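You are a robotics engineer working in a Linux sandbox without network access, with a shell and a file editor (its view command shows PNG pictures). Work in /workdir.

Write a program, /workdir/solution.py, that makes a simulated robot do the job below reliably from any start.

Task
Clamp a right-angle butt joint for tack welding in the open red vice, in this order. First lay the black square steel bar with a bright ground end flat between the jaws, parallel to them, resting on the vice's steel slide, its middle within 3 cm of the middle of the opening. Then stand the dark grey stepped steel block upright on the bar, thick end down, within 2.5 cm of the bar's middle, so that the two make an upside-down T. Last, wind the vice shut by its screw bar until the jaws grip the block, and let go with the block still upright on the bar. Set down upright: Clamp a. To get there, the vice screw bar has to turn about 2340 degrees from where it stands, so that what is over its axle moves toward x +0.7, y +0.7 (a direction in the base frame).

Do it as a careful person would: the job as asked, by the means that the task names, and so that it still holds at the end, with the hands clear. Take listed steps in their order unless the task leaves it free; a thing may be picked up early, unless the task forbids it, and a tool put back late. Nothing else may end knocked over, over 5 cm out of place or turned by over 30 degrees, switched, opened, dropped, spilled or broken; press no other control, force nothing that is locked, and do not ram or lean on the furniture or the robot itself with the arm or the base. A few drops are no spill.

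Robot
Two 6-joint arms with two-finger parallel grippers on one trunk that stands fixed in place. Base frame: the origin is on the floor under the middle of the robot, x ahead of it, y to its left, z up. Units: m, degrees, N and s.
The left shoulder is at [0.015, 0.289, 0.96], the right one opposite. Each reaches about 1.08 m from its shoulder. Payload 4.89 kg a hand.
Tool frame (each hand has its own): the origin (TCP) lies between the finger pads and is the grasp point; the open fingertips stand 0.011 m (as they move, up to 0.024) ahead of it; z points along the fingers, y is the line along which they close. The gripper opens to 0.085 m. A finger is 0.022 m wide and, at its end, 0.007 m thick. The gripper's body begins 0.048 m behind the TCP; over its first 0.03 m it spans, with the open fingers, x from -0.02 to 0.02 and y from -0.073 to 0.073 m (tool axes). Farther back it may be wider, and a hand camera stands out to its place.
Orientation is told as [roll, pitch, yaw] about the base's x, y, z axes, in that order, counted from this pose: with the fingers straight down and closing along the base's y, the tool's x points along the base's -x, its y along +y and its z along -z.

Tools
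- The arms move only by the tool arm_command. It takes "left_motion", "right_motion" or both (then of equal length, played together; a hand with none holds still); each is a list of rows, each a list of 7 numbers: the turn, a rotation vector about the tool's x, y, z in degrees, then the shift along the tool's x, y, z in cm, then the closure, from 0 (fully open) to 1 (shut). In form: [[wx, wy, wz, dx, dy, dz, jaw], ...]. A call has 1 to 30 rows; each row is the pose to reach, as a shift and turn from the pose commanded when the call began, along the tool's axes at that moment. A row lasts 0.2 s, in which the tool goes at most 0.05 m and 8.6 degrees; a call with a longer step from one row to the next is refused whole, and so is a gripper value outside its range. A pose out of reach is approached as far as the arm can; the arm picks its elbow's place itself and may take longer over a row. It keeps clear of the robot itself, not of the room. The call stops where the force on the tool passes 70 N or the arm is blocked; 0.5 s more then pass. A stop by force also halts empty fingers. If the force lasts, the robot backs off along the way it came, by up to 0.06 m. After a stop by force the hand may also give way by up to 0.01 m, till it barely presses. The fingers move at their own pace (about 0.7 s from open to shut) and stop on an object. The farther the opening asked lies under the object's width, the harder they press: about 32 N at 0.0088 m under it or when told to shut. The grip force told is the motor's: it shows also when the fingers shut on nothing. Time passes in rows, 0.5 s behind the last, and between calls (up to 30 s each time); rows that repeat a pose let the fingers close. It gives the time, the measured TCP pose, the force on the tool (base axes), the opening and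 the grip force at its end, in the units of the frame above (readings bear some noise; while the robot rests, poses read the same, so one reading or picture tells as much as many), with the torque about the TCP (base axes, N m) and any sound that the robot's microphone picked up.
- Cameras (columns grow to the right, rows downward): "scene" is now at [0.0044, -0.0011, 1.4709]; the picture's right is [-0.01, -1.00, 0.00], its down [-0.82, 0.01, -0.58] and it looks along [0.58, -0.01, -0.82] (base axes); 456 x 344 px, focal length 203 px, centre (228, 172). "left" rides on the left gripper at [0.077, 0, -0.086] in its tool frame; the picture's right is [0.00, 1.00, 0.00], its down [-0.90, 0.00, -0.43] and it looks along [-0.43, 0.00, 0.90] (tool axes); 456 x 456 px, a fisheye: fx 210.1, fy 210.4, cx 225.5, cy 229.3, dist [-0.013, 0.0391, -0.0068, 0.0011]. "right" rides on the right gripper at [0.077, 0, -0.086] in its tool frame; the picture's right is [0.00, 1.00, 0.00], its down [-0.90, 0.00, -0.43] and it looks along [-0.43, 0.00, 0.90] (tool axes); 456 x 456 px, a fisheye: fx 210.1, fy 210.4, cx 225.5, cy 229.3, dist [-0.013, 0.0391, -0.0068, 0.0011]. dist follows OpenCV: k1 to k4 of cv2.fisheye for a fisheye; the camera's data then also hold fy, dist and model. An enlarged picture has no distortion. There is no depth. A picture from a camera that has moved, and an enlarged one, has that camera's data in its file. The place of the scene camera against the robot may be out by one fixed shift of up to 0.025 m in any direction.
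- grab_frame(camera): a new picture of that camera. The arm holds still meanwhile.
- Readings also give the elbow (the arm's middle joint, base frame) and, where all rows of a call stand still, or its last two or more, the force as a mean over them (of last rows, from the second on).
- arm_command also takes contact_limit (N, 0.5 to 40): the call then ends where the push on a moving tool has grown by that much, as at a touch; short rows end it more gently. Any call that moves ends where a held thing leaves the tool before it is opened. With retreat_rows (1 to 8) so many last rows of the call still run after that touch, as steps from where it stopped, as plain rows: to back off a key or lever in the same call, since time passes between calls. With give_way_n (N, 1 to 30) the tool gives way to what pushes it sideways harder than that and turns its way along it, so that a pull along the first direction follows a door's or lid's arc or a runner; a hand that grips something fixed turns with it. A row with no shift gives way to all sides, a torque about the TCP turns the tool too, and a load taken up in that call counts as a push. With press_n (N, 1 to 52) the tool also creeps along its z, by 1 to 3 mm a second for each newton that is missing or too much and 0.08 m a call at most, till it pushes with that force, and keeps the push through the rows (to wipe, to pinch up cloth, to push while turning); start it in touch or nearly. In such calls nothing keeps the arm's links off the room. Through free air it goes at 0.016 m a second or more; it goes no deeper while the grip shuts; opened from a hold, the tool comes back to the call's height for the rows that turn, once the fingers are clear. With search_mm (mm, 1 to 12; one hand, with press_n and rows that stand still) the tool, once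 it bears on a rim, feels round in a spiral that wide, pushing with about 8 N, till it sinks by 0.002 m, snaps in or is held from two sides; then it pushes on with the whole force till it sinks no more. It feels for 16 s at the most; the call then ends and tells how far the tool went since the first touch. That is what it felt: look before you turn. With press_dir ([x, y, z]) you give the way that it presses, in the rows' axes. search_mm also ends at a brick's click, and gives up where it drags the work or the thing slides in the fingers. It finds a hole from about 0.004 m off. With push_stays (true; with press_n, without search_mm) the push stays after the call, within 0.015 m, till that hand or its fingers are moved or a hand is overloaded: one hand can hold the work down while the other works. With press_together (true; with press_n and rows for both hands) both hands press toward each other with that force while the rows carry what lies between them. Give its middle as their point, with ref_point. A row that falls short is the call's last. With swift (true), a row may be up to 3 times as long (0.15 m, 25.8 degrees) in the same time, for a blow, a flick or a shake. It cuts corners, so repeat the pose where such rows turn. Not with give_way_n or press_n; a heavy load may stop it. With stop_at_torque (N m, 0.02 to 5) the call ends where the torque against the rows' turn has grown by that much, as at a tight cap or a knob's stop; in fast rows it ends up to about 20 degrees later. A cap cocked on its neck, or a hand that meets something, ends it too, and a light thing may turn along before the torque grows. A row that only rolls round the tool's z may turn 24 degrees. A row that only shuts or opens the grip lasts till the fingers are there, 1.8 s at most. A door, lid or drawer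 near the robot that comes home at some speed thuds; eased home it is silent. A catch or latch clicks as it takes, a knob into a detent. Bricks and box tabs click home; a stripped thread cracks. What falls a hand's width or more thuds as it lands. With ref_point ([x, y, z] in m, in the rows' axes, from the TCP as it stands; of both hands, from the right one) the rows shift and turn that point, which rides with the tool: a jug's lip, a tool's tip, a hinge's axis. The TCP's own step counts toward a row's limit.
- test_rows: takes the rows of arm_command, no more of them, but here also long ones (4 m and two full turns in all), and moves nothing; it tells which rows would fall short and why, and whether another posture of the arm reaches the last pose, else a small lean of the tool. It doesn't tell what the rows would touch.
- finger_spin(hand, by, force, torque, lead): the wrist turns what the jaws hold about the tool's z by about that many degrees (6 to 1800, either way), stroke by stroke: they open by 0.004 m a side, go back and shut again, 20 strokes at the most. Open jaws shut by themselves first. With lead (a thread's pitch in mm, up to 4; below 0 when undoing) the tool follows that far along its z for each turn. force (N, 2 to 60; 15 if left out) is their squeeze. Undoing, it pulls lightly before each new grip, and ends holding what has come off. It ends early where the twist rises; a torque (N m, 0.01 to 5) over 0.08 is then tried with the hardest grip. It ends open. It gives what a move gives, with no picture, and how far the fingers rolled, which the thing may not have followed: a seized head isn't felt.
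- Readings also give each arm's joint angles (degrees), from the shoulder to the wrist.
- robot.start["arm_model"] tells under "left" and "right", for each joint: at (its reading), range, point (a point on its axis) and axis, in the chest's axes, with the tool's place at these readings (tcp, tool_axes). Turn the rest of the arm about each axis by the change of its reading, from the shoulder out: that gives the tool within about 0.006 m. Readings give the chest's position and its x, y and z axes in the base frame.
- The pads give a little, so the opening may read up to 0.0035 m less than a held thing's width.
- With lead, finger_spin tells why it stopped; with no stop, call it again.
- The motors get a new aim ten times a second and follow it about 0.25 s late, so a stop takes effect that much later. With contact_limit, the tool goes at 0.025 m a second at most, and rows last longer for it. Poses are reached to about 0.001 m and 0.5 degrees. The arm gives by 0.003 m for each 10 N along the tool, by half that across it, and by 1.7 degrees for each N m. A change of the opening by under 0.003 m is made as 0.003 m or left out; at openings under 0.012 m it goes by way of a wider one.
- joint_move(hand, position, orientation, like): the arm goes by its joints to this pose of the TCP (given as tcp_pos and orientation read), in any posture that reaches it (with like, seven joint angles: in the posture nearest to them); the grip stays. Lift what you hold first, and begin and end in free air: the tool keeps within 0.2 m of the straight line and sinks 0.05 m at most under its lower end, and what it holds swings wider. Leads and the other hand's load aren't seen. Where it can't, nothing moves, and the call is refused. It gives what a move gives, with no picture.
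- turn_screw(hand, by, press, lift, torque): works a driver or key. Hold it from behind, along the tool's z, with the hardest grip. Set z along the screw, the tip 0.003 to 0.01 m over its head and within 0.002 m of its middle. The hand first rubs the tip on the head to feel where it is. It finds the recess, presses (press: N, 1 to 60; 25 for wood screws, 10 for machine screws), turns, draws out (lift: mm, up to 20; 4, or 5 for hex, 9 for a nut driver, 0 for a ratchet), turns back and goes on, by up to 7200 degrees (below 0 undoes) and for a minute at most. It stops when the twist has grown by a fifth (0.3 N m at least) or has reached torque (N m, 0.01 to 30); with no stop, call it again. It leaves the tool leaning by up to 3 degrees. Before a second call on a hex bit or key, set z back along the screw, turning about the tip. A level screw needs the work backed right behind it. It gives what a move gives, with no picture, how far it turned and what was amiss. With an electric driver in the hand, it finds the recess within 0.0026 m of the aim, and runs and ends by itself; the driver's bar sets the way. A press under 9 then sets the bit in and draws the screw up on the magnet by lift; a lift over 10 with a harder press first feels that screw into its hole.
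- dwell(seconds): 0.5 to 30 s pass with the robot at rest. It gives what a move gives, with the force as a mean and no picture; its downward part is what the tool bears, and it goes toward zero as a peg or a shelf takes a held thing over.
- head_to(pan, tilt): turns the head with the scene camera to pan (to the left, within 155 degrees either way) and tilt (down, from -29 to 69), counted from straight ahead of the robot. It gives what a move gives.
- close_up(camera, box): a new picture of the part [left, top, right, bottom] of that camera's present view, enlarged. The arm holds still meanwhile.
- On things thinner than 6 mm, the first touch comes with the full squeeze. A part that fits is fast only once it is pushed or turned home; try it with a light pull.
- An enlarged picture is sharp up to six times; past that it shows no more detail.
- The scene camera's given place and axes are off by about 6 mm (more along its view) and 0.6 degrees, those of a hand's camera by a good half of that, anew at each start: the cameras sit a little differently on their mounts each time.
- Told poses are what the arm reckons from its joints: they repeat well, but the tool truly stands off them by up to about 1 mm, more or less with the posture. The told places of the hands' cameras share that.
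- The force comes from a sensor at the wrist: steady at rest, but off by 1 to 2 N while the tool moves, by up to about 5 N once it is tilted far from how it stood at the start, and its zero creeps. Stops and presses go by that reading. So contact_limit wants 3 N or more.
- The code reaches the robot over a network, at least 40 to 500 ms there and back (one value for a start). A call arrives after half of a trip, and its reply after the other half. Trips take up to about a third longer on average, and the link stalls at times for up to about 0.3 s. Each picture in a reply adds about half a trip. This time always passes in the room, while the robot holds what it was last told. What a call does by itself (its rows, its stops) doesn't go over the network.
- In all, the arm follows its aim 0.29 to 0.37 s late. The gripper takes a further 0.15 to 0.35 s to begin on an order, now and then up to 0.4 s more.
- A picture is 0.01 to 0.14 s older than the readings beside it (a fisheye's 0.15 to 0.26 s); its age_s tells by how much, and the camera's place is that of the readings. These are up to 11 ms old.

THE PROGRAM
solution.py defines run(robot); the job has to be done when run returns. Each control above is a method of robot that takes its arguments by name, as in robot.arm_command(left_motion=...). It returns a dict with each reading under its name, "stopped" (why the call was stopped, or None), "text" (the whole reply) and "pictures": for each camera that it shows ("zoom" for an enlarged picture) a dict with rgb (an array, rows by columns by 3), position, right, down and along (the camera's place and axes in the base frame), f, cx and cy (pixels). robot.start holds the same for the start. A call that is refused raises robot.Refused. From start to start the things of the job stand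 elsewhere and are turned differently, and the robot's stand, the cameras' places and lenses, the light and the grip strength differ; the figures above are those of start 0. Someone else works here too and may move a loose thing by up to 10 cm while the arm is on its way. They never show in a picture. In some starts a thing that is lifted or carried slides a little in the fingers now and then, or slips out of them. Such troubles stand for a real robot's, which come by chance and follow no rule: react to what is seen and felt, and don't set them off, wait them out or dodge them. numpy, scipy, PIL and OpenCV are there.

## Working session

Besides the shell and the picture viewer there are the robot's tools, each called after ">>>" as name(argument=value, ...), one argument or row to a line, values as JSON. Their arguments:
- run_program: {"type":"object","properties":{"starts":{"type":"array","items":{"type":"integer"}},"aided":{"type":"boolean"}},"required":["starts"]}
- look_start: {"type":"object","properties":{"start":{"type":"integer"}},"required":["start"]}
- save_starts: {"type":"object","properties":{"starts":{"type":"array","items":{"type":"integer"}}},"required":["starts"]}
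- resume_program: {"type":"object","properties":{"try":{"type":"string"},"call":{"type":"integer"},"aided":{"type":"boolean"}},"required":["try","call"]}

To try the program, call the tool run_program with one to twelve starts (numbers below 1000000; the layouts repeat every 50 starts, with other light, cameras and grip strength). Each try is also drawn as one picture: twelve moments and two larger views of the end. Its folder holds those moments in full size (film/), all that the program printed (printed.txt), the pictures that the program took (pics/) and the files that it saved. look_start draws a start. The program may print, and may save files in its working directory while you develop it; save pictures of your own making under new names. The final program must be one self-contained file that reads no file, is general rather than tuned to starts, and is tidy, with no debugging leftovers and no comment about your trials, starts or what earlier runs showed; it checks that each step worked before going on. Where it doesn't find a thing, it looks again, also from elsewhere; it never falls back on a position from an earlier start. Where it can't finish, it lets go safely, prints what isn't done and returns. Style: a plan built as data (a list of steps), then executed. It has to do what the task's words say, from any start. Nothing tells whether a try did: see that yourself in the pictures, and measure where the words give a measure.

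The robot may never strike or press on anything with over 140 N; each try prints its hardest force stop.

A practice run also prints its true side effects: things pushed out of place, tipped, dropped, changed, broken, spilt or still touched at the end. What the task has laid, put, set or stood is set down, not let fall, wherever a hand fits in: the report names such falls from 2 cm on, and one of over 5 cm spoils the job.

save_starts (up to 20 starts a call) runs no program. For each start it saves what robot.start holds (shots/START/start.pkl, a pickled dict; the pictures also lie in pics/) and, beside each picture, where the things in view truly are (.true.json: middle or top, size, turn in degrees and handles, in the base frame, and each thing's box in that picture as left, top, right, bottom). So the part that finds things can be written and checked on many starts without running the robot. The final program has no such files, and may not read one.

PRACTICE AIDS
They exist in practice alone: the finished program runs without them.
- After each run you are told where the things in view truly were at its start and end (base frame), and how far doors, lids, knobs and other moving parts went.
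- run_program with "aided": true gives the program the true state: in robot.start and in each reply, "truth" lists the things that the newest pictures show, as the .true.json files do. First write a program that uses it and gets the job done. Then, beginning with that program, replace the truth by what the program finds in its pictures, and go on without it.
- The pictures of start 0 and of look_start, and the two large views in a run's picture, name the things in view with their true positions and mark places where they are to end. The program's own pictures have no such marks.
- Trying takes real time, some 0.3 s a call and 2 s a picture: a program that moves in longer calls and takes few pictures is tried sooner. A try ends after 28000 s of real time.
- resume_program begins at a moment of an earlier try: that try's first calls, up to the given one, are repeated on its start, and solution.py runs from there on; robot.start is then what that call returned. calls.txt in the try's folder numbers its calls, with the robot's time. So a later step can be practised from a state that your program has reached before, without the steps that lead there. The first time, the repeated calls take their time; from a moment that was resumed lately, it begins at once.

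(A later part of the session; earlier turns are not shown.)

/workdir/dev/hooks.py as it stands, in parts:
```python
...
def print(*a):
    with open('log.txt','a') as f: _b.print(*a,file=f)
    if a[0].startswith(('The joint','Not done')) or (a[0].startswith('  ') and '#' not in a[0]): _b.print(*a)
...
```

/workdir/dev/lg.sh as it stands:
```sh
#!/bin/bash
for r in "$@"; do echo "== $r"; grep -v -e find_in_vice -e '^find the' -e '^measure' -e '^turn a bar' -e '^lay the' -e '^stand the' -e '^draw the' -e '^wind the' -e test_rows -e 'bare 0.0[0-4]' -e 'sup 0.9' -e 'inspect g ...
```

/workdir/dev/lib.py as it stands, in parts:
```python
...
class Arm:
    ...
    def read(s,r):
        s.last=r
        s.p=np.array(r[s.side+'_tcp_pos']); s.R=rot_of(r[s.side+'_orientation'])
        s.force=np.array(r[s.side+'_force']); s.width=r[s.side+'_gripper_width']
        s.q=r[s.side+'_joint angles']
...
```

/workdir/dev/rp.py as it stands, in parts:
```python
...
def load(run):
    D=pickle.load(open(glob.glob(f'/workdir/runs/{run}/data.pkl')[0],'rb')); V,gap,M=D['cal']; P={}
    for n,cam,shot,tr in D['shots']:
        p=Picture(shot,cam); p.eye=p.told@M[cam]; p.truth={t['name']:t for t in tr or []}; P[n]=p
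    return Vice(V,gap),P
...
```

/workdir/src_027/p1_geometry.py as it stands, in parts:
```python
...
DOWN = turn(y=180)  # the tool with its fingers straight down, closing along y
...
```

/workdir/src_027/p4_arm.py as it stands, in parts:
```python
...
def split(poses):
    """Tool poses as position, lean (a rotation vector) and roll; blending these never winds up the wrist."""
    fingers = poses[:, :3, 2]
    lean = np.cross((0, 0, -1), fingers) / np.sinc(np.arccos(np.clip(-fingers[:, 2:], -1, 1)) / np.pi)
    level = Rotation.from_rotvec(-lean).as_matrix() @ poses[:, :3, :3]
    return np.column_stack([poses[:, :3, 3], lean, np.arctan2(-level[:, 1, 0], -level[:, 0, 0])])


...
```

>>> run_program(
  starts=[124,125,126,127,128,129,130,131,132,133,134,135],
)

```text
start 124: the program ran to its end; ended at 1594 s after 689 calls; force stops 0; side effects: none; picture: runs/029_start124/film.png
truly, at the start (base frame, m): ground steel billet middle [0.901, -0.084, 0.736], turned -45.0 degrees; vice jaw middle [0.544, -0.148, 0.79], slid to 0.07 (shut 0.0, open 0.08); spare clamp jaw middle [0.95, 0.067, 0.763], turned -147.0 degrees; vice screw bar middle [0.491, -0.095, 0.766], turned to 4200.0 degrees (shut 0.0, open 200.0); current dial middle [0.846, -0.478, 0.83], turned to 0.0 degrees (shut 0.0, open 180.0); welder power switch middle [0.916, -0.407, 0.83], turned to 0.0 degrees (shut 0.0, open 90.0)
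truly, at the end (base frame, m): ground steel billet middle [0.583, -0.186, 0.798], turned -45.0 degrees; vice jaw middle [0.573, -0.177, 0.79], slid to 0.0295 (shut 0.0, open 0.08); spare clamp jaw middle [0.581, -0.187, 0.858], turned 135.0 degrees; vice screw bar middle [0.52, -0.124, 0.766], turned to 1771.4 degrees (shut 0.0, open 200.0)
truly, parts that move: vice jaw slides from 0 (shut) to 80 (open) mm: 70 at the start, 29.5 to 70 on the way, 29.5 at the end; vice screw bar turns from 0 (shut) to 200 (open) degrees: 4200 at the start, 1771.4 to 4200 on the way, 1771.4 at the end; current dial turns from 0 (shut) to 180 (open) degrees: 0 at the start, 0 to 0 on the way, 0 at the end; welder power switch turns from 0 (shut) to 90 (open) degrees: 0 at the start, 0 to 0 on the way, 0 at the end; welding tool arm slides from 0 (shut) to 68 (open) mm: -0 at the start, -0 to -0 on the way, -0 at the end; welding arm outer link turns from 0 (shut) to -200 (open) degrees: 0 at the start, 0 to 0 on the way, 0 at the end; torch trigger slides from 0 (shut) to 6 (open) mm: -0 at the start, -0 to -0 on the way, -0 at the end
  stopped in row 6 (right hand): the held thing left the tool; the commanded pose is now the measured one
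  stopped in row 5 (right hand): the held thing left the tool; the commanded pose is now the measured one
  stopped in row 6 (right hand): the held thing left the tool; the commanded pose is now the measured one
  the block is not where it was seen
  stopped in row 4 (right hand): the held thing left the tool; the commanded pose is now the measured one
  stopped in row 16 (right hand): the held thing left the tool; the commanded pose is now the measured one
  stopped in row 5 (right hand): the held thing left the tool; the commanded pose is now the measured one
The joint is clamped.

start 125: the program ran to its end; ended at 443 s after 203 calls; force stops 0; side effects: none; picture: runs/029_start125/film.png
truly, at the start (base frame, m): ground steel billet middle [0.888, -0.054, 0.736], turned -45.0 degrees; vice jaw middle [0.509, -0.042, 0.79], slid to 0.07 (shut 0.0, open 0.08); spare clamp jaw middle [0.727, -0.024, 0.763], turned 99.0 degrees; vice screw bar middle [0.456, 0.011, 0.766], turned to 4200.0 degrees (shut 0.0, open 200.0); current dial middle [0.811, -0.372, 0.83], turned to 0.0 degrees (shut 0.0, open 180.0); welder power switch middle [0.881, -0.301, 0.83], turned to 0.0 degrees (shut 0.0, open 90.0)
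truly, at the end (base frame, m): ground steel billet middle [0.55, -0.082, 0.798], turned -45.0 degrees; vice jaw middle [0.537, -0.071, 0.79], slid to 0.0295 (shut 0.0, open 0.08); spare clamp jaw middle [0.547, -0.079, 0.858], turned 135.0 degrees; vice screw bar middle [0.485, -0.018, 0.766], turned to 1770.5 degrees (shut 0.0, open 200.0)
truly, parts that move: vice jaw slides from 0 (shut) to 80 (open) mm: 70 at the start, 29.5 to 70 on the way, 29.5 at the end; vice screw bar turns from 0 (shut) to 200 (open) degrees: 4200 at the start, 1770.5 to 4200 on the way, 1770.5 at the end; current dial turns from 0 (shut) to 180 (open) degrees: 0 at the start, 0 to 0 on the way, 0 at the end; welder power switch turns from 0 (shut) to 90 (open) degrees: 0 at the start, 0 to 0 on the way, 0 at the end; welding tool arm slides from 0 (shut) to 68 (open) mm: -0 at the start, -0 to -0 on the way, -0 at the end; welding arm outer link turns from 0 (shut) to -200 (open) degrees: 0 at the start, 0 to 0 on the way, 0 at the end; torch trigger slides from 0 (shut) to 6 (open) mm: -0 at the start, -0 to -0 on the way, -0 at the end
The joint is clamped.

start 126: the program ran to its end; ended at 453 s after 201 calls; force stops 0; side effects: none; picture: runs/029_start126/film.png
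truly, at the start (base frame, m): ground steel billet middle [0.932, -0.07, 0.736], turned -45.0 degrees; vice jaw middle [0.544, -0.007, 0.79], slid to 0.07 (shut 0.0, open 0.08); spare clamp jaw middle [0.868, 0.153, 0.763], turned 17.0 degrees; vice screw bar middle [0.491, 0.046, 0.766], turned to 4200.0 degrees (shut 0.0, open 200.0); current dial middle [0.846, -0.337, 0.83], turned to 0.0 degrees (shut 0.0, open 180.0); welder power switch middle [0.916, -0.266, 0.83], turned to 0.0 degrees (shut 0.0, open 90.0); hand welding shield middle [1.025, -0.459, 1.039], turned -135.0 degrees
truly, at the end (base frame, m): ground steel billet middle [0.585, -0.047, 0.798], turned -45.0 degrees; vice jaw middle [0.573, -0.035, 0.79], slid to 0.0295 (shut 0.0, open 0.08); spare clamp jaw middle [0.582, -0.045, 0.858], turned -45.0 degrees; vice screw bar middle [0.52, 0.018, 0.766], turned to 1771.0 degrees (shut 0.0, open 200.0)
truly, parts that move: vice jaw slides from 0 (shut) to 80 (open) mm: 70 at the start, 29.5 to 70 on the way, 29.5 at the end; vice screw bar turns from 0 (shut) to 200 (open) degrees: 4200 at the start, 1771 to 4200 on the way, 1771 at the end; current dial turns from 0 (shut) to 180 (open) degrees: 0 at the start, 0 to 0 on the way, 0 at the end; welder power switch turns from 0 (shut) to 90 (open) degrees: 0 at the start, 0 to 0 on the way, 0 at the end; welding tool arm slides from 0 (shut) to 68 (open) mm: -0 at the start, -0 to -0 on the way, -0 at the end; welding arm outer link turns from 0 (shut) to -200 (open) degrees: 0 at the start, 0 to 0 on the way, 0 at the end; torch trigger slides from 0 (shut) to 6 (open) mm: -0 at the start, -0 to -0 on the way, -0 at the end
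The joint is clamped.

start 127: the program ran to its end; ended at 755 s after 380 calls; force stops 0; side effects: none; picture: runs/029_start127/film.png
truly, at the start (base frame, m): ground steel billet middle [0.765, -0.253, 0.736], turned -45.0 degrees; vice jaw middle [0.509, -0.042, 0.79], slid to 0.07 (shut 0.0, open 0.08); spare clamp jaw middle [0.947, 0.133, 0.763], turned 77.0 degrees; vice screw bar middle [0.456, 0.011, 0.766], turned to 4200.0 degrees (shut 0.0, open 200.0); current dial middle [0.811, -0.372, 0.83], turned to 0.0 degrees (shut 0.0, open 180.0); welder power switch middle [0.881, -0.301, 0.83], turned to 0.0 degrees (shut 0.0, open 90.0)
truly, at the end (base frame, m): ground steel billet middle [0.55, -0.081, 0.798], turned -45.0 degrees; vice jaw middle [0.537, -0.071, 0.79], slid to 0.0295 (shut 0.0, open 0.08); spare clamp jaw middle [0.547, -0.079, 0.858], turned 135.0 degrees; vice screw bar middle [0.485, -0.018, 0.766], turned to 1769.3 degrees (shut 0.0, open 200.0)
truly, parts that move: vice jaw slides from 0 (shut) to 80 (open) mm: 70 at the start, 29.5 to 70 on the way, 29.5 at the end; vice screw bar turns from 0 (shut) to 200 (open) degrees: 4200 at the start, 1769.3 to 4200 on the way, 1769.3 at the end; current dial turns from 0 (shut) to 180 (open) degrees: 0 at the start, 0 to 0 on the way, 0 at the end; welder power switch turns from 0 (shut) to 90 (open) degrees: 0 at the start, 0 to 0 on the way, 0 at the end; welding tool arm slides from 0 (shut) to 68 (open) mm: -0 at the start, -0 to -0 on the way, -0 at the end; welding arm outer link turns from 0 (shut) to -200 (open) degrees: 0 at the start, 0 to 0 on the way, 0 at the end; torch trigger slides from 0 (shut) to 6 (open) mm: -0 at the start, -0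 to -0 on the way, -0 at the end
  stopped in row 6 (right hand): the held thing left the tool; the commanded pose is now the measured one
  stopped in row 4 (right hand): the held thing left the tool; the commanded pose is now the measured one
  stopped in row 1 (right hand): the held thing left the tool; the commanded pose is now the measured one
  stopped in row 3 (right hand): the held thing left the tool; the commanded pose is now the measured one
The joint is clamped.

start 128: the program ran to its end; ended at 423 s after 202 calls; force stops 0; side effects: none; picture: runs/029_start128/film.png
truly, at the start (base frame, m): ground steel billet middle [0.698, -0.234, 0.736], turned -45.0 degrees; vice jaw middle [0.58, -0.042, 0.79], slid to 0.07 (shut 0.0, open 0.08); spare clamp jaw middle [0.824, -0.023, 0.763], turned -64.0 degrees; vice screw bar middle [0.527, 0.011, 0.766], turned to 4200.0 degrees (shut 0.0, open 200.0); current dial middle [0.881, -0.372, 0.83], turned to 0.0 degrees (shut 0.0, open 180.0); welder power switch middle [0.952, -0.301, 0.83], turned to 0.0 degrees (shut 0.0, open 90.0)
truly, at the end (base frame, m): ground steel billet middle [0.621, -0.082, 0.798], turned -46.0 degrees; vice jaw middle [0.608, -0.071, 0.79], slid to 0.0295 (shut 0.0, open 0.08); spare clamp jaw middle [0.618, -0.08, 0.858], turned -45.0 degrees; vice screw bar middle [0.555, -0.018, 0.766], turned to 1769.9 degrees (shut 0.0, open 200.0)
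truly, parts that move: vice jaw slides from 0 (shut) to 80 (open) mm: 70 at the start, 29.5 to 70 on the way, 29.5 at the end; vice screw bar turns from 0 (shut) to 200 (open) degrees: 4200 at the start, 1769.9 to 4200 on the way, 1769.9 at the end; current dial turns from 0 (shut) to 180 (open) degrees: 0 at the start, 0 to 0 on the way, 0 at the end; welder power switch turns from 0 (shut) to 90 (open) degrees: 0 at the start, 0 to 0 on the way, 0 at the end; welding tool arm slides from 0 (shut) to 68 (open) mm: -0 at the start, -0 to -0 on the way, -0 at the end; welding arm outer link turns from 0 (shut) to -200 (open) degrees: 0 at the start, 0 to 0 on the way, 0 at the end
The joint is clamped.

start 129: the program ran to its end; ended at 469 s after 226 calls; force stops 0; side effects: none; picture: runs/029_start129/film.png
truly, at the start (base frame, m): ground steel billet middle [0.803, -0.167, 0.736], turned -45.0 degrees; vice jaw middle [0.58, -0.042, 0.79], slid to 0.07 (shut 0.0, open 0.08); spare clamp jaw middle [0.998, 0.197, 0.763], turned -123.0 degrees; vice screw bar middle [0.527, 0.011, 0.766], turned to 4200.0 degrees (shut 0.0, open 200.0); current dial middle [0.881, -0.372, 0.83], turned to 0.0 degrees (shut 0.0, open 180.0); welder power switch middle [0.952, -0.301, 0.83], turned to 0.0 degrees (shut 0.0, open 90.0)
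truly, at the end (base frame, m): ground steel billet middle [0.62, -0.082, 0.798], turned -45.0 degrees; vice jaw middle [0.608, -0.071, 0.79], slid to 0.0295 (shut 0.0, open 0.08); spare clamp jaw middle [0.617, -0.08, 0.858], turned -45.0 degrees; vice screw bar middle [0.555, -0.018, 0.766], turned to 1770.3 degrees (shut 0.0, open 200.0)
truly, parts that move: vice jaw slides from 0 (shut) to 80 (open) mm: 70 at the start, 29.5 to 70 on the way, 29.5 at the end; vice screw bar turns from 0 (shut) to 200 (open) degrees: 4200 at the start, 1770.3 to 4200 on the way, 1770.3 at the end; current dial turns from 0 (shut) to 180 (open) degrees: 0 at the start, 0 to 0 on the way, 0 at the end; welder power switch turns from 0 (shut) to 90 (open) degrees: 0 at the start, 0 to 0 on the way, 0 at the end; welding tool arm slides from 0 (shut) to 68 (open) mm: -0 at the start, -0 to -0 on the way, -0 at the end; welding arm outer link turns from 0 (shut) to -200 (open) degrees: 0 at the start, 0 to 0 on the way, 0 at the end; torch trigger slides from 0 (shut) to 6 (open) mm: -0 at the start, -0 to -0 on the way, -0 at the end
The joint is clamped.

start 130: the program ran to its end; ended at 848 s after 380 calls; force stops 0; side effects: none; picture: runs/029_start130/film.png
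truly, at the start (base frame, m): ground steel billet middle [0.967, -0.046, 0.736], turned -45.0 degrees; vice jaw middle [0.544, -0.077, 0.79], slid to 0.07 (shut 0.0, open 0.08); spare clamp jaw middle [0.799, 0.052, 0.763], turned -42.0 degrees; vice screw bar middle [0.491, -0.025, 0.766], turned to 4200.0 degrees (shut 0.0, open 200.0); current dial middle [0.846, -0.407, 0.83], turned to 0.0 degrees (shut 0.0, open 180.0); welder power switch middle [0.916, -0.337, 0.83], turned to 0.0 degrees (shut 0.0, open 90.0)
truly, at the end (base frame, m): ground steel billet middle [0.584, -0.117, 0.798], turned -46.0 degrees; vice jaw middle [0.573, -0.106, 0.79], slid to 0.0295 (shut 0.0, open 0.08); spare clamp jaw middle [0.582, -0.116, 0.858], turned -45.0 degrees; vice screw bar middle [0.52, -0.053, 0.766], turned to 1770.9 degrees (shut 0.0, open 200.0)
truly, parts that move: vice jaw slides from 0 (shut) to 80 (open) mm: 70 at the start, 29.5 to 70 on the way, 29.5 at the end; vice screw bar turns from 0 (shut) to 200 (open) degrees: 4200 at the start, 1770.9 to 4200 on the way, 1770.9 at the end; current dial turns from 0 (shut) to 180 (open) degrees: 0 at the start, 0 to 0 on the way, 0 at the end; welder power switch turns from 0 (shut) to 90 (open) degrees: 0 at the start, 0 to 0 on the way, 0 at the end; welding tool arm slides from 0 (shut) to 68 (open) mm: -0 at the start, -0 to -0 on the way, -0 at the end; welding arm outer link turns from 0 (shut) to -200 (open) degrees: 0 at the start, 0 to 0 on the way, 0 at the end; torch trigger slides from 0 (shut) to 6 (open) mm: -0 at the start, -0 to -0 on the way, -0 at the end
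  stopped in row 5 (right hand): the held thing left the tool; the commanded pose is now the measured one
  stopped in row 4 (right hand): the held thing left the tool; the commanded pose is now the measured one
  stopped in row 8 (right hand): the held thing left the tool; the commanded pose is now the measured one
The joint is clamped.

start 131: the program ran to its end; ended at 548 s after 226 calls; force stops 0; side effects: none; picture: runs/029_start131/film.png
truly, at the start (base frame, m): ground steel billet middle [0.913, 0.028, 0.736], turned -45.0 degrees; vice jaw middle [0.544, -0.077, 0.79], slid to 0.07 (shut 0.0, open 0.08); spare clamp jaw middle [0.821, 0.071, 0.763], turned 88.0 degrees; vice screw bar middle [0.491, -0.025, 0.766], turned to 4200.0 degrees (shut 0.0, open 200.0); current dial middle [0.846, -0.407, 0.83], turned to 0.0 degrees (shut 0.0, open 180.0)
truly, at the end (base frame, m): ground steel billet middle [0.585, -0.119, 0.798], turned -45.0 degrees; vice jaw middle [0.573, -0.106, 0.79], slid to 0.0295 (shut 0.0, open 0.08); spare clamp jaw middle [0.582, -0.116, 0.858], turned 135.0 degrees; vice screw bar middle [0.52, -0.053, 0.766], turned to 1770.9 degrees (shut 0.0, open 200.0)
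truly, parts that move: vice jaw slides from 0 (shut) to 80 (open) mm: 70 at the start, 29.5 to 70 on the way, 29.5 at the end; vice screw bar turns from 0 (shut) to 200 (open) degrees: 4200 at the start, 1770.9 to 4200 on the way, 1770.9 at the end; current dial turns from 0 (shut) to 180 (open) degrees: 0 at the start, 0 to 0 on the way, 0 at the end; welder power switch turns from 0 (shut) to 90 (open) degrees: 0 at the start, 0 to 0 on the way, 0 at the end; welding tool arm slides from 0 (shut) to 68 (open) mm: -0 at the start, -0 to -0 on the way, -0 at the end; welding arm outer link turns from 0 (shut) to -200 (open) degrees: 0 at the start, 0 to 0 on the way, 0 at the end; torch trigger slides from 0 (shut) to 6 (open) mm: -0 at the start, -0 to -0 on the way, -0 at the end
The joint is clamped.

start 132: the program ran to its end; ended at 466 s after 203 calls; force stops 0; side effects: none; picture: runs/029_start132/film.png
truly, at the start (base frame, m): ground steel billet middle [0.814, 0.075, 0.736], turned -45.0 degrees; vice jaw middle [0.509, -0.113, 0.79], slid to 0.07 (shut 0.0, open 0.08); spare clamp jaw middle [0.716, -0.015, 0.763], turned 67.0 degrees; vice screw bar middle [0.456, -0.06, 0.766], turned to 4200.0 degrees (shut 0.0, open 200.0); current dial middle [0.811, -0.443, 0.83], turned to 0.0 degrees (shut 0.0, open 180.0); welder power switch middle [0.881, -0.372, 0.83], turned to 0.0 degrees (shut 0.0, open 90.0)
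truly, at the end (base frame, m): ground steel billet middle [0.551, -0.153, 0.798], turned -45.0 degrees; vice jaw middle [0.537, -0.141, 0.79], slid to 0.0295 (shut 0.0, open 0.08); spare clamp jaw middle [0.547, -0.15, 0.858], turned 135.0 degrees; vice screw bar middle [0.485, -0.089, 0.766], turned to 1770.1 degrees (shut 0.0, open 200.0)
truly, parts that move: vice jaw slides from 0 (shut) to 80 (open) mm: 70 at the start, 29.5 to 70 on the way, 29.5 at the end; vice screw bar turns from 0 (shut) to 200 (open) degrees: 4200 at the start, 1770.1 to 4200 on the way, 1770.1 at the end; current dial turns from 0 (shut) to 180 (open) degrees: 0 at the start, 0 to 0 on the way, 0 at the end; welder power switch turns from 0 (shut) to 90 (open) degrees: 0 at the start, 0 to 0 on the way, 0 at the end; welding tool arm slides from 0 (shut) to 68 (open) mm: -0 at the start, -0 to -0 on the way, -0 at the end; welding arm outer link turns from 0 (shut) to -200 (open) degrees: 0 at the start, 0 to 0 on the way, 0 at the end; torch trigger slides from 0 (shut) to 6 (open) mm: -0 at the start, -0 to -0 on the way, -0 at the end
The joint is clamped.

start 133: the program ran to its end; ended at 445 s after 200 calls; force stops 0; side effects: none; picture: runs/029_start133/film.png
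truly, at the start (base frame, m): ground steel billet middle [0.885, 0.043, 0.736], turned -45.0 degrees; vice jaw middle [0.509, -0.113, 0.79], slid to 0.07 (shut 0.0, open 0.08); spare clamp jaw middle [0.699, -0.062, 0.763], turned -72.0 degrees; vice screw bar middle [0.456, -0.06, 0.766], turned to 4200.0 degrees (shut 0.0, open 200.0); current dial middle [0.811, -0.443, 0.83], turned to 0.0 degrees (shut 0.0, open 180.0); welder power switch middle [0.881, -0.372, 0.83], turned to 0.0 degrees (shut 0.0, open 90.0)
truly, at the end (base frame, m): ground steel billet middle [0.55, -0.153, 0.798], turned -45.0 degrees; vice jaw middle [0.537, -0.141, 0.79], slid to 0.0295 (shut 0.0, open 0.08); spare clamp jaw middle [0.547, -0.15, 0.858], turned -45.0 degrees; vice screw bar middle [0.485, -0.089, 0.766], turned to 1771.7 degrees (shut 0.0, open 200.0)
truly, parts that move: vice jaw slides from 0 (shut) to 80 (open) mm: 70 at the start, 29.5 to 70 on the way, 29.5 at the end; vice screw bar turns from 0 (shut) to 200 (open) degrees: 4200 at the start, 1771.7 to 4200 on the way, 1771.7 at the end; current dial turns from 0 (shut) to 180 (open) degrees: 0 at the start, 0 to 0 on the way, 0 at the end; welder power switch turns from 0 (shut) to 90 (open) degrees: 0 at the start, 0 to 0 on the way, 0 at the end; welding tool arm slides from 0 (shut) to 68 (open) mm: -0 at the start, -0 to -0 on the way, -0 at the end; welding arm outer link turns from 0 (shut) to -200 (open) degrees: 0 at the start, 0 to 0 on the way, 0 at the end; torch trigger slides from 0 (shut) to 6 (open) mm: -0 at the start, -0 to -0 on the way, -0 at the end
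The joint is clamped.

start 134: the program ran to its end; ended at 642 s after 273 calls; force stops 0; side effects: none; picture: runs/029_start134/film.png
truly, at the start (base frame, m): ground steel billet middle [0.986, 0.043, 0.736], turned -45.0 degrees; vice jaw middle [0.544, -0.077, 0.79], slid to 0.07 (shut 0.0, open 0.08); spare clamp jaw middle [0.894, 0.149, 0.763], turned -158.0 degrees; vice screw bar middle [0.491, -0.025, 0.766], turned to 4200.0 degrees (shut 0.0, open 200.0); current dial middle [0.846, -0.407, 0.83], turned to 0.0 degrees (shut 0.0, open 180.0); welder power switch middle [0.916, -0.336, 0.83], turned to 0.0 degrees (shut 0.0, open 90.0); hand welding shield middle [1.025, -0.53, 1.039], turned -135.0 degrees
truly, at the end (base frame, m): ground steel billet middle [0.585, -0.119, 0.798], turned -45.0 degrees; vice jaw middle [0.573, -0.106, 0.79], slid to 0.0295 (shut 0.0, open 0.08); spare clamp jaw middle [0.583, -0.114, 0.858], turned 135.0 degrees; vice screw bar middle [0.52, -0.053, 0.766], turned to 1771.2 degrees (shut 0.0, open 200.0)
truly, parts that move: vice jaw slides from 0 (shut) to 80 (open) mm: 70 at the start, 29.5 to 70 on the way, 29.5 at the end; vice screw bar turns from 0 (shut) to 200 (open) degrees: 4200 at the start, 1771.2 to 4200 on the way, 1771.2 at the end; current dial turns from 0 (shut) to 180 (open) degrees: 0 at the start, 0 to 0 on the way, 0 at the end; welder power switch turns from 0 (shut) to 90 (open) degrees: 0 at the start, 0 to 0 on the way, 0 at the end; welding tool arm slides from 0 (shut) to 68 (open) mm: -0 at the start, -0 to -0 on the way, -0 at the end; welding arm outer link turns from 0 (shut) to -200 (open) degrees: 0 at the start, 0 to 0 on the way, 0 at the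 end; torch trigger slides from 0 (shut) to 6 (open) mm: -0 at the start, -0 to -0 on the way, -0 at the end
  stopped in row 6 (right hand): the held thing left the tool; the commanded pose is now the measured one
The joint is clamped.

start 135: the program ran to its end; ended at 465 s after 194 calls; force stops 0; side effects: none; picture: runs/029_start135/film.png
truly, at the start (base frame, m): ground steel billet middle [0.874, 0.142, 0.736], turned -45.0 degrees; vice jaw middle [0.544, -0.077, 0.79], slid to 0.07 (shut 0.0, open 0.08); spare clamp jaw middle [0.966, 0.161, 0.763], turned 114.0 degrees; vice screw bar middle [0.491, -0.025, 0.766], turned to 4200.0 degrees (shut 0.0, open 200.0); current dial middle [0.846, -0.407, 0.83], turned to 0.0 degrees (shut 0.0, open 180.0); welder power switch middle [0.916, -0.337, 0.83], turned to 0.0 degrees (shut 0.0, open 90.0)
truly, at the end (base frame, m): ground steel billet middle [0.584, -0.116, 0.798], turned -46.0 degrees; vice jaw middle [0.573, -0.106, 0.79], slid to 0.0295 (shut 0.0, open 0.08); spare clamp jaw middle [0.582, -0.115, 0.858], turned 135.0 degrees; vice screw bar middle [0.52, -0.053, 0.766], turned to 1769.8 degrees (shut 0.0, open 200.0)
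truly, parts that move: vice jaw slides from 0 (shut) to 80 (open) mm: 70 at the start, 29.5 to 70 on the way, 29.5 at the end; vice screw bar turns from 0 (shut) to 200 (open) degrees: 4200 at the start, 1769.8 to 4200 on the way, 1769.8 at the end; current dial turns from 0 (shut) to 180 (open) degrees: 0 at the start, 0 to 0 on the way, 0 at the end; welder power switch turns from 0 (shut) to 90 (open) degrees: 0 at the start, 0 to 0 on the way, 0 at the end; welding tool arm slides from 0 (shut) to 68 (open) mm: -0 at the start, -0 to -0 on the way, -0 at the end; welding arm outer link turns from 0 (shut) to -200 (open) degrees: 0 at the start, 0 to 0 on the way, 0 at the end; torch trigger slides from 0 (shut) to 6 (open) mm: -0 at the start, -0 to -0 on the way, -0 at the end
The joint is clamped.
```

```bash
cd /workdir; cp -r src src_029; dev/lg.sh 029_start{124,127,130,134} | grep -v -e 'vice 10' -e 'pick bar' -e 'Not done' -e 'end$' -e 'stopped in row' -e 'inspect' -e picked
```

```text
== 029_start124
t110 c68 survey 4 {'block': '(65.6,437.5,-81.0 h-102 t0)', 'bar': '(138.1,297.2,-108.0 h91 t0)'}
t123 c70 plan bar right h91 lean0 hold(0,33,8,t0) via(210,30) hi146 goal(-36,-0) c-16
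t156 c84 STOP at (149.0,254.4,-63.0 h-90 t180) [0.5 0.6 0.1] 0.0
t222 c119 survey 4 {'block': '(65.7,437.4,-81.0 h-102 t0)', 'bar': '(136.4,298.5,-108.0 h94 t0)'}
t235 c121 plan bar right h94 lean0 hold(0,33,8,t0) via(210,30) hi146 goal(-36,-0) c-16
t255 c128 likeness 0.99
t268 c135 STOP at (143.5,269.3,-61.7 h-88 t180) [0.2 0.4 0. ] 0.0
t335 c170 survey 4 {'block': '(65.7,437.5,-81.0 h-102 t0)', 'bar': '(137.2,298.5,-108.0 h93 t0)'}
t350 c172 plan bar right h93 lean0 hold(0,33,8,t0) via(210,30) hi146 goal(-36,-0) c-16
t371 c179 likeness 0.99
t385 c186 STOP at (146.9,259.3,-62.6 h-88 t180) [ 0.1  0.2 -0.4] 0.0
t451 c221 survey 4 {'block': '(65.8,437.4,-81.0 h-102 t0)', 'bar': '(139.2,300.0,-108.0 h90 t0)'}
t466 c223 plan bar right h90 lean0 hold(0,33,8,t0) via(210,30) hi146 goal(-36,-0) c-16
t486 c230 likeness 1.00
t513 c241 lower 0.9 [-0.9  2.3 -6.4] 0.0326
t559 c264 lower -0.5 [-0.3 -0.5  1.2] 0.0255
t595 c282 plan block left h78 lean16 hold(0,36,0,t0) via(120,150) hi180 goal(-51,-1) c20
t639 c299 lower 30.7 [-0.4 -0.5 -4.6] 0.036
t690 c326 plan block left h-0 lean0 hold(0,36,0,t0) via(-51,-1) hi30 goal(-51,-1) c-36
t711 c330 pick block d [ 15.1 -14.4   0. ] sup 0.52
  the block is not where it was seen
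t777 c365 survey 4 {'bar': '(-54.4,-0.8,-47.8 h91 t1)'}
t800 c376 survey 6 {'bar': '(-54.4,-0.8,-47.8 h91 t1)'}
t853 c409 stray 8 block (-15.3,-0.5,3.6 h180 t30)
t853 c409 survey 6 {'bar': '(-54.4,-0.8,-47.8 h91 t1)', 'block': '(-15.3,-0.5,3.6 h180 t30)'}
t890 c413 plan block right h0 lean0 hold(0,36,3,t0) via(130,-0) hi95 goal(210,-0) c-4
t908 c417 pick block d [0.5 0.2 0. ] sup 0.76
t912 c420 pick block d [ 0.6 -0.7  0. ] sup 0.79
t938 c431 lower 6.2 [ 0.7 -0.9 -6.5] 0.036
t950 c438 plan block right h-180 lean0 hold(0,36,0,t0) via(210,-0) hi180 goal(-51,-1) c-28
t986 c453 STOP at (209.7,-0.4,68.5 h0 t180) [-0.5  0.1 -0.4] 0.0
t1055 c488 survey 4 {'bar': '(-54.5,-0.9,-47.6 h90 t2)', 'block': '(270.0,1.5,-109.0 h-179 t90)'}
t1066 c490 plan block right h1 lean0 hold(0,36,3,t0) via(210,-0) hi30 goal(210,-0) c-55
t1106 c504 STOP at (212.5,8.6,-58.8 h96 t180) [ 0.3  0.3 -0.5] 0.0
t1171 c539 survey 4 {'bar': '(-54.7,-0.6,-47.9 h90 t1)', 'block': '(224.5,-1.4,-109.0 h118 t90)'}
t1183 c541 plan block right h-62 lean35 hold(0,36,3,t0) via(210,-0) hi58 goal(210,-0) c27
t1218 c555 STOP at (224.3,-3.8,-35.7 h118 t151) [ 0.5 -0.8  0.9] 0.0
t1283 c590 survey 4 {'bar': '(-54.7,-1.0,-47.5 h90 t1)', 'block': '(220.3,-4.6,-109.0 h117 t90)'}
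t1294 c592 plan block right h-63 lean35 hold(0,36,3,t0) via(210,-0) hi58 goal(210,-0) c27
t1336 c608 lower 0.5 [-0.5  1.  -5.3] 0.036
t1353 c615 plan block right h117 lean0 hold(0,36,0,t0) via(210,-0) hi180 goal(-51,-1) c-24
t1398 c633 lower 5.8 [ 0.4  0.  -5.4] 0.036
The joint is clamped.
== 029_start127
t91 c68 survey 4 {'block': '(116.8,432.6,-81.0 h122 t0)', 'bar': '(259.9,32.3,-108.0 h90 t0)'}
t102 c70 plan bar right h90 lean0 hold(0,33,8,t0) via(210,0) hi147 goal(-36,0) c-26
t129 c84 STOP at (210.0,-0.0,-62.7 h-90 t180) [-0.3  0.1  0.3] 0.0
t183 c119 survey 4 {'block': '(116.8,432.6,-81.0 h122 t0)', 'bar': '(225.7,9.0,-108.0 h90 t0)'}
t194 c121 plan bar right h-90 lean0 hold(0,33,8,t0) via(210,0) hi147 goal(-36,0) c-27
t212 c128 likeness 0.86
t222 c135 STOP at (209.8,0.2,-62.1 h90 t180) [-0.2 -0.3  0. ] 0.0
t278 c170 survey 4 {'block': '(116.7,432.4,-81.0 h122 t0)', 'bar': '(225.4,8.7,-108.0 h89 t0)'}
t290 c172 plan bar right h89 lean0 hold(0,33,8,t0) via(210,0) hi147 goal(-36,0) c-27
t306 c179 likeness 0.99
t326 c190 lower 0.3 [-2.  -0.3 -4.9] 0.0328
t327 c191 STOP at (-35.9,-0.4,-18.1 h-90 t180) [-0.4 -0.2 -5.4] 0.0328
t328 c192 STOP at (-36.0,-0.5,32.9 h-90 t180) [-0.3 -0.5 -0.7] 0.0307
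t382 c227 survey 4 {'bar': '(-35.9,0.0,-46.5 h90 t0)', 'block': '(116.8,432.8,-81.0 h122 t0)'}
t392 c229 plan bar left h-90 lean0 hold(0,33,-5,t0) via(-36,0) hi30 goal(-36,0) c40
t407 c236 likeness 0.86
t422 c246 lower 1.5 [-0.8  0.3 -5.7] 0.0333
t455 c265 lower -0.8 [-0.3  0.2  0.9] 0.026
t485 c283 plan block left h32 lean8 hold(0,30,3,t0) via(120,240) hi30 goal(120,240) c-9
t524 c299 lower 0.8 [-1.  -0.2 -4.4] 0.032
t536 c306 plan block right h122 lean0 hold(0,36,0,t0) via(210,30) hi180 goal(-51,0) c-14
t579 c324 lower 0.4 [-0.5  0.1 -5.2] 0.0359
The joint is clamped.
== 029_start130
t104 c68 survey 4 {'bar': '(207.0,321.5,-108.0 h90 t0)', 'block': '(18.4,271.2,-81.0 h3 t0)'}
t116 c70 plan bar right h90 lean16 hold(0,33,6,t0) via(150,210) hi30 goal(150,210) c-12
t160 c86 lower -0.5 [-0.4 -0.3 -4.9] 0.0328
t173 c93 plan bar right h90 lean0 hold(0,33,8,t0) via(210,30) hi146 goal(-36,0) c-20
t195 c100 likeness 0.97
t211 c108 STOP at (210.5,30.9,52.0 h-90 t180) [ 0.3  0.3 -0.8] 0.0
t270 c143 survey 4 {'bar': '(211.7,29.6,-108.0 h90 t0)', 'block': '(18.4,271.2,-81.0 h3 t0)'}
t283 c145 plan bar right h90 lean0 hold(0,33,8,t0) via(210,30) hi146 goal(-36,0) c-27
t302 c152 likeness 0.95
t315 c159 STOP at (210.2,30.2,-62.5 h-90 t180) [ 0.5  0.  -0.2] 0.0
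t375 c194 survey 4 {'bar': '(213.8,29.4,-108.0 h88 t0)', 'block': '(18.3,271.2,-81.0 h3 t0)'}
t388 c196 plan bar right h88 lean0 hold(0,33,8,t0) via(210,30) hi146 goal(-36,0) c-27
t406 c203 likeness 0.96
t428 c214 lower 0.0 [ 0.5 -0.2 -5.4] 0.0328
t471 c237 lower -1.1 [0.7 0.2 0.5] 0.0256
t507 c255 plan block right h-177 lean0 hold(0,36,0,t0) via(210,30) hi180 goal(-51,-1) c-15
t540 c269 STOP at (72.6,203.2,-37.4 h3 t180) [0.1 0.3 0. ] 0.0
t602 c304 survey 4 {'bar': '(-53.4,-0.6,-47.1 h89 t2)', 'block': '(40.5,200.4,-81.0 h-46 t0)'}
t612 c306 plan block right h134 lean0 hold(0,36,0,t0) via(210,30) hi180 goal(-51,-1) c-15
t658 c324 lower 5.1 [ 0.5  0.1 -5.2] 0.036
The joint is clamped.
== 029_start134
t106 c68 survey 4 {'block': '(18.2,408.0,-81.0 h-112 t0)', 'bar': '(157.8,398.0,-108.0 h90 t0)'}
t119 c70 plan bar right h-90 lean35 hold(0,33,6,t0) via(150,210) hi30 goal(150,210) c20
t154 c84 STOP at (156.0,349.2,-63.6 h90 t145) [1.7 1.3 0.5] 0.0
t224 c119 survey 4 {'block': '(18.2,408.1,-81.0 h-112 t0)', 'bar': '(157.4,398.2,-108.0 h91 t0)'}
t237 c121 plan bar right h-89 lean35 hold(0,33,6,t0) via(150,210) hi30 goal(150,210) c20
t259 c128 likeness 0.99
t278 c137 lower 0.3 [ 1.3  0.7 -5.9] 0.0329
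t293 c144 plan bar right h91 lean0 hold(0,33,8,t0) via(210,30) hi147 goal(-36,0) c-20
t314 c151 likeness 0.92
t339 c162 lower 0.6 [-1.4  0.9 -6.4] 0.0329
t384 c185 lower -0.1 [ 0.2 -0.8  0.9] 0.026
t418 c203 plan block left h68 lean8 hold(0,36,0,t0) via(120,150) hi180 goal(-50,-0) c7
t462 c220 lower 9.7 [-0.1 -0.6 -4.7] 0.036
The joint is clamped.
```

```bash
cd /workdir; for s in 125 126 128 129 131 132 133 135; do echo $s $(grep -h ' lower ' runs/029_start$s/log.txt | awk '{print $4}'); done
```

```text
125 0.8 -0.2 0.7
126 1.2 -0.8 0.3
128 1.6 -0.7 5.6
129 0.1 -0.8 -0.1 1.1
131 0.2 0.5 -1.6 1.0
132 0.9 -0.9 1.0
133 0.9 -0.6 7.9
135 1.1 0.0 3.6
```

```bash
cd /workdir; sed -n '/c282 plan block/,/c409 stray/p' runs/029_start124/log.txt | cut -c1-170; python - <<'E'
import pickle,numpy as np
d=pickle.load(open('/workdir/runs/029_start127/data.pkl','rb'))
for n,m in d['moves']:
    if 188<=n<=194: print(n,m['time_s'],m['right_tcp_pos'],m['right_force'],m['right_gripper_width'],m['right_finger_force'],m['stopped'],[l for l in m['text'].split('\n') if 'ound' in l or 'heard' in l])
d=pickle.load(open('/workdir/runs/029_start124/data.pkl','rb'))
for n,m in d['moves']:
    if 294<=n<=304: print(n,m['time_s'],m['left_tcp_pos'],m['left_orientation'],m['left_force'],m['left_wrist_torque'],m['left_gripper_width'],m['left_finger_force'],m['stopped'],[l for l in m['text'].split('\n') if 'ound' in l or 'heard' in l])
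print([(n,c) for n,c,_,_ in d['shots'] if 280<n<345])
E
ls runs/029_start124/pics | head -80 | tr '\n' ' '
```

```text
   #t595 c282 plan block left h78 lean16 hold(0,36,0,t0) via(120,150) hi180 goal(-51,-1) c20
   #t609 c286 pick block d [ 0.2 -0.1  0. ] sup 0.98
   #t609 c286 bare 0.000
   #t613 c289 pick block d [-0.4  0.1  0. ] sup 0.98
   #t613 c289 bare 0.000
   #t624 c295 bare 0.000
   #t624 c295 picked block 0.036 45.0
   #t639 c299 lower 30.7 [-0.4 -0.5 -4.6] 0.036
   #t662 c314 find_in_vice block d [ 0.8 -0.6 -0.8] sup 0.35
   #t662 c314 find_in_vice bar d [ 0.3  0.1 -1.1] sup 0.74
   #t679 c322 find_in_vice block d [ 0.5 -0.1  0.7] sup 0.29
   #t679 c322 find_in_vice bar d [ 0.3  0.1 -1.8] sup 0.72
   #t679 c322 inspect gap 71.5 {'bar': '(-54.1,-0.5,-48.3 h90 t1)'}
stand the block on the bar
   #t690 c326 plan block left h-0 lean0 hold(0,36,0,t0) via(-51,-1) hi30 goal(-51,-1) c-36
   #t711 c330 pick block d [ 15.1 -14.4   0. ] sup 0.52
  the block is not where it was seen
   #t738 c345 find_in_vice block d [ 0.6  0.  -0.1] sup 0.31
   #t738 c345 find_in_vice bar d [ 0.3  0.1 -1.3] sup 0.74
   #t738 c345 inspect gap 71.5 {'bar': '(-54.4,-0.8,-47.8 h91 t1)'}
stand the block on the bar
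   #t777 c365 survey 4 {'bar': '(-54.4,-0.8,-47.8 h91 t1)'}
   #test_rows left hand would fall short: row 1 (row 1: joint 3 at its end (1 is at the shoulder); short by 0.037 m and 14.0 degrees; no clear posture reaches the last po
   #test_rows left hand would fall short: row 2 (row 2: joint 3 at its end (1 is at the shoulder); short by 0.018 m and 10.0 degrees; no clear posture reaches the last po
   #t800 c376 survey 6 {'bar': '(-54.4,-0.8,-47.8 h91 t1)'}
   #t853 c409 stray 8 block (-15.3,-0.5,3.6 h180 t30)
188 321.9 [0.5332, -0.0648, 0.8387] [-0.1, 0.1, -6.8] 0.0328 27.0 None []
189 323.1 [0.5321, -0.0648, 0.8341] [-0.2, -0.6, -7.3] 0.0328 26.9 None []
190 325.7 [0.532, -0.0655, 0.8272] [-2.0, -0.3, -4.9] 0.0328 26.6 stopped in row 10 (right hand): the force on the tool changed by as much as was asked; the commanded pose now lies on the row's line, as far along as the tool got []
191 327.3 [0.5323, -0.0654, 0.8273] [-0.4, -0.2, -5.4] 0.0328 6.2 stopped in row 1 (right hand): the held thing left the tool; the commanded pose is now the measured one []
192 328.4 [0.5322, -0.0654, 0.8783] [-0.3, -0.5, -0.7] 0.0307 0.1 stopped in row 3 (right hand): the held thing left the tool; the commanded pose is now the measured one []
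193 329.9 [0.5322, -0.0654, 0.9384] [0.0, -0.4, -0.1] 0.0307 0.0 None []
194 331.3 [0.4717, -0.0657, 1.0001] [-0.2, -0.5, 0.2] 0.0307 0.0 None []
296 629.5 [0.7795, -0.1704, 0.808] [0.3, -15.8, -45.1] [0.4, 1.5, -0.6] [0.17, -0.11, 0.02] 0.036 44.8 None []
297 634.6 [0.5529, -0.1571, 0.9575] [-0.5, -16.2, -44.8] [-0.3, -0.6, -6.0] [0.18, -0.01, 0.05] 0.036 45.1 None []
298 636.5 [0.5532, -0.1579, 0.9181] [0.2, -16.0, -45.0] [-0.5, -0.3, -5.5] [0.15, -0.04, 0.05] 0.036 44.7 None []
299 638.6 [0.5534, -0.1587, 0.9032] [0.2, -16.0, -45.0] [-0.4, -0.5, -4.6] [0.09, -0.05, 0.06] 0.036 44.7 stopped in row 6 (left hand): the force on the tool changed by as much as was asked; the commanded pose now lies on the row's line, as far along as the tool got []
300 639.9 [0.5531, -0.1582, 0.9032] [0.1, -15.9, -45.0] [-1.2, 0.5, -1.4] [0.13, 0.01, 0.04] 0.036 44.7 None []
301 642.0 [0.553, -0.1582, 0.9033] [0.1, -16.0, -45.0] [-1.1, -0.4, -0.6] [0.08, -0.2, 0.06] 0.0524 0.1 None []
302 644.1 [0.5427, -0.1488, 0.9498] [0.1, -15.9, -45.0] [-0.9, -0.2, -0.3] [0.05, -0.14, 0.03] 0.0524 0.0 None []
304 648.9 [0.5683, -0.1715, 0.9959] [0.0, -0.1, 45.2] [-0.3, 0.0, -0.3] [0.03, -0.05, 0.0] 0.0853 0.0 None []
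[(286, 'left'), (289, 'left'), (295, 'left'), (306, 'left'), (310, 'left'), (314, 'left'), (318, 'left'), (322, 'left'), (330, 'left'), (337, 'left'), (341, 'left')]
000_left.json 000_left.png 000_right.json 000_right.png 000_scene.json 000_scene.png 005_scene.json 005_scene.png 010_zoom.json 010_zoom.png 015_zoom.json 015_zoom.png 020_zoom.json 020_zoom.png 025_zoom.json 025_zoom.png 030_zoom.json 030_zoom.png 035_zoom.json 035_zoom.png 044_zoom.json 044_zoom.png 048_zoom.json 048_zoom.png 054_zoom.json 054_zoom.png 059_zoom.json 059_zoom.png 063_zoom.json 063_zoom.png 069_zoom.json 069_zoom.png 074_zoom.json 074_zoom.png 081_zoom.json 081_zoom.png 086_zoom.json 086_zoom.png 095_zoom.json 095_zoom.png 098_zoom.json 098_zoom.png 105_zoom.json 105_zoom.png 115_zoom.json 115_zoom.png 120_zoom.json 120_zoom.png 124_zoom.json 124_zoom.png 133_zoom.json 133_zoom.png 137_zoom.json 137_zoom.png 143_zoom.json 143_zoom.png 148_zoom.json 148_zoom.png 156_zoom.json 156_zoom.png 159_zoom.json 159_zoom.png 166_zoom.json 166_zoom.png 175_zoom.json 175_zoom.png 179_zoom.json 179_zoom.png 183_zoom.json 183_zoom.png 191_zoom.json 191_zoom.png 196_zoom.json 196_zoom.png 201_zoom.json 201_zoom.png 206_zoom.json 206_zoom.png 213_zoom.json 213_zoom.png 
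```

```bash
cd /workdir; python - <<'E'
import pickle,numpy as np,cv2
from PIL import Image
d=pickle.load(open('/workdir/runs/029_start124/data.pkl','rb'))
ims=[cv2.resize(z['rgb'],(420,420)) for n,c,z,_ in d['shots'] if n in (295,306,310,314,318,322)]
ims=[(255*(i/255.)**0.6).astype(np.uint8) for i in ims]
Image.fromarray(np.vstack([np.hstack(ims[:3]),np.hstack(ims[3:])])).save('dev/m1.png')
E
```

```text
(no output)
```

View /workdir/dev/m1.png

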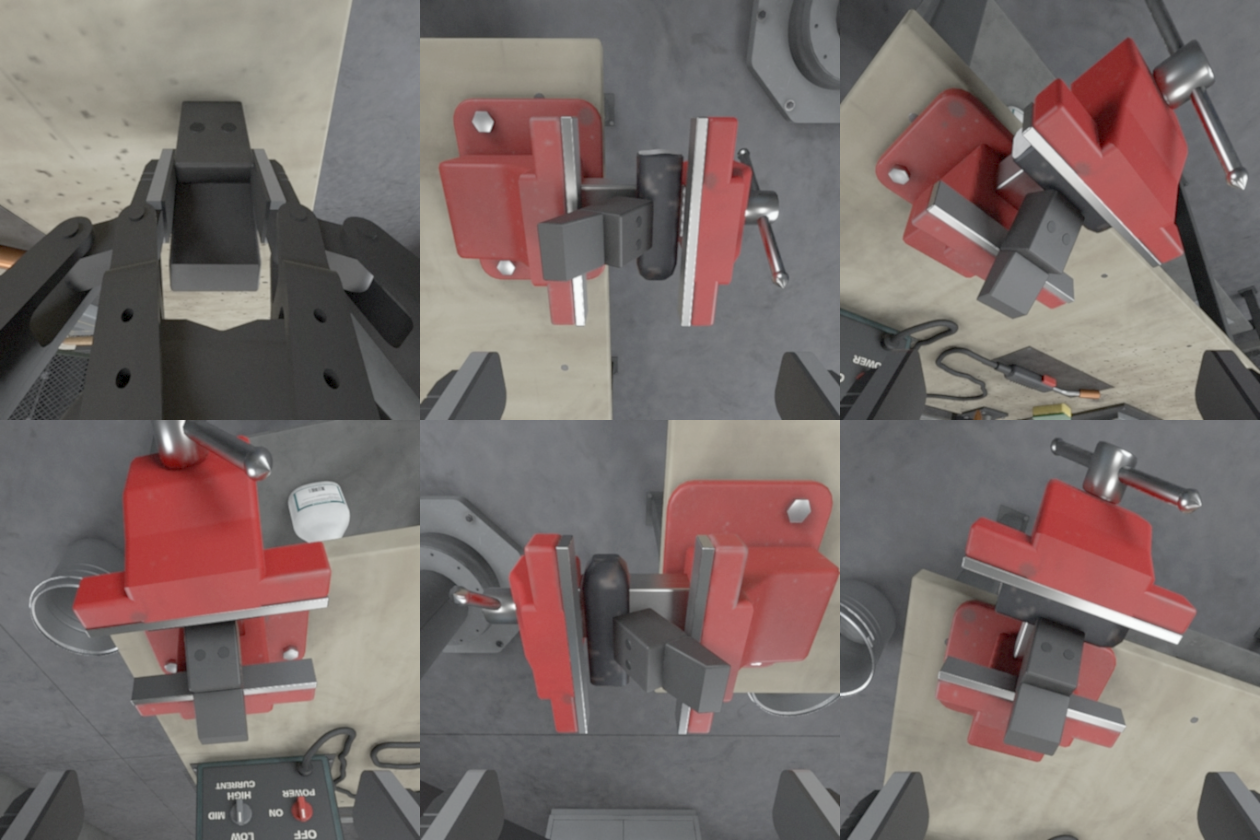

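```bash
cd /workdir/dev; python - <<'E'
from util import *
import glob,re
rows=[]
for d in sorted(glob.glob('../runs/019_*')+glob.glob('../runs/020_*')+glob.glob('../runs/025_*')+glob.glob('../runs/027_*')+glob.glob('../runs/029_*')):
    L=open(d+'/log.txt').read().split('\n'); D=pickle.load(open(d+'/data.pkl','rb')); V=D['cal'][0]; M=dict(D['moves'])
    plan=low=None
    for l in L:
        m=re.search(r'plan block (\w+) .*lean(\d+) .* goal\((-\d+),(-?\d+)',l)
        if m: plan=m; low=None
        elif 'plan ' in l: plan=None
        m=re.search(r'c(\d+) lower (\S+)',l)
        if m and plan: low=m
        m=re.search(r"inspect.*'block': '\((\S+),(\S+),(\S+) h(\S+) t(\d+)",l)
        if plan and low and 'inspect' in l:
            mv=M[int(low[1])]; s=plan[1]
            ax=Rotation.from_euler('xyz',mv[s+'_orientation'],degrees=True).as_matrix()@DOWN[:3,:3]
            f=V[:3,:3].T@ax[:,2]; slide=float(low[2])
            got=(float(m[1])-float(plan[3]),float(m[2])-float(plan[4])) if m else None
            if slide>3 or abs(f[0])>0.05: print(d[8:],'slide',slide,'fingers x %.2f'%f[0],'pred %.1f'%(slide*f[0]/-f[2]),'got',got and np.round(got,1),m and m[5])
            plan=None
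E
```

```text
Traceback (most recent call last):
  File "<stdin>", line 5, in <module>
KeyError: 'moves'
```

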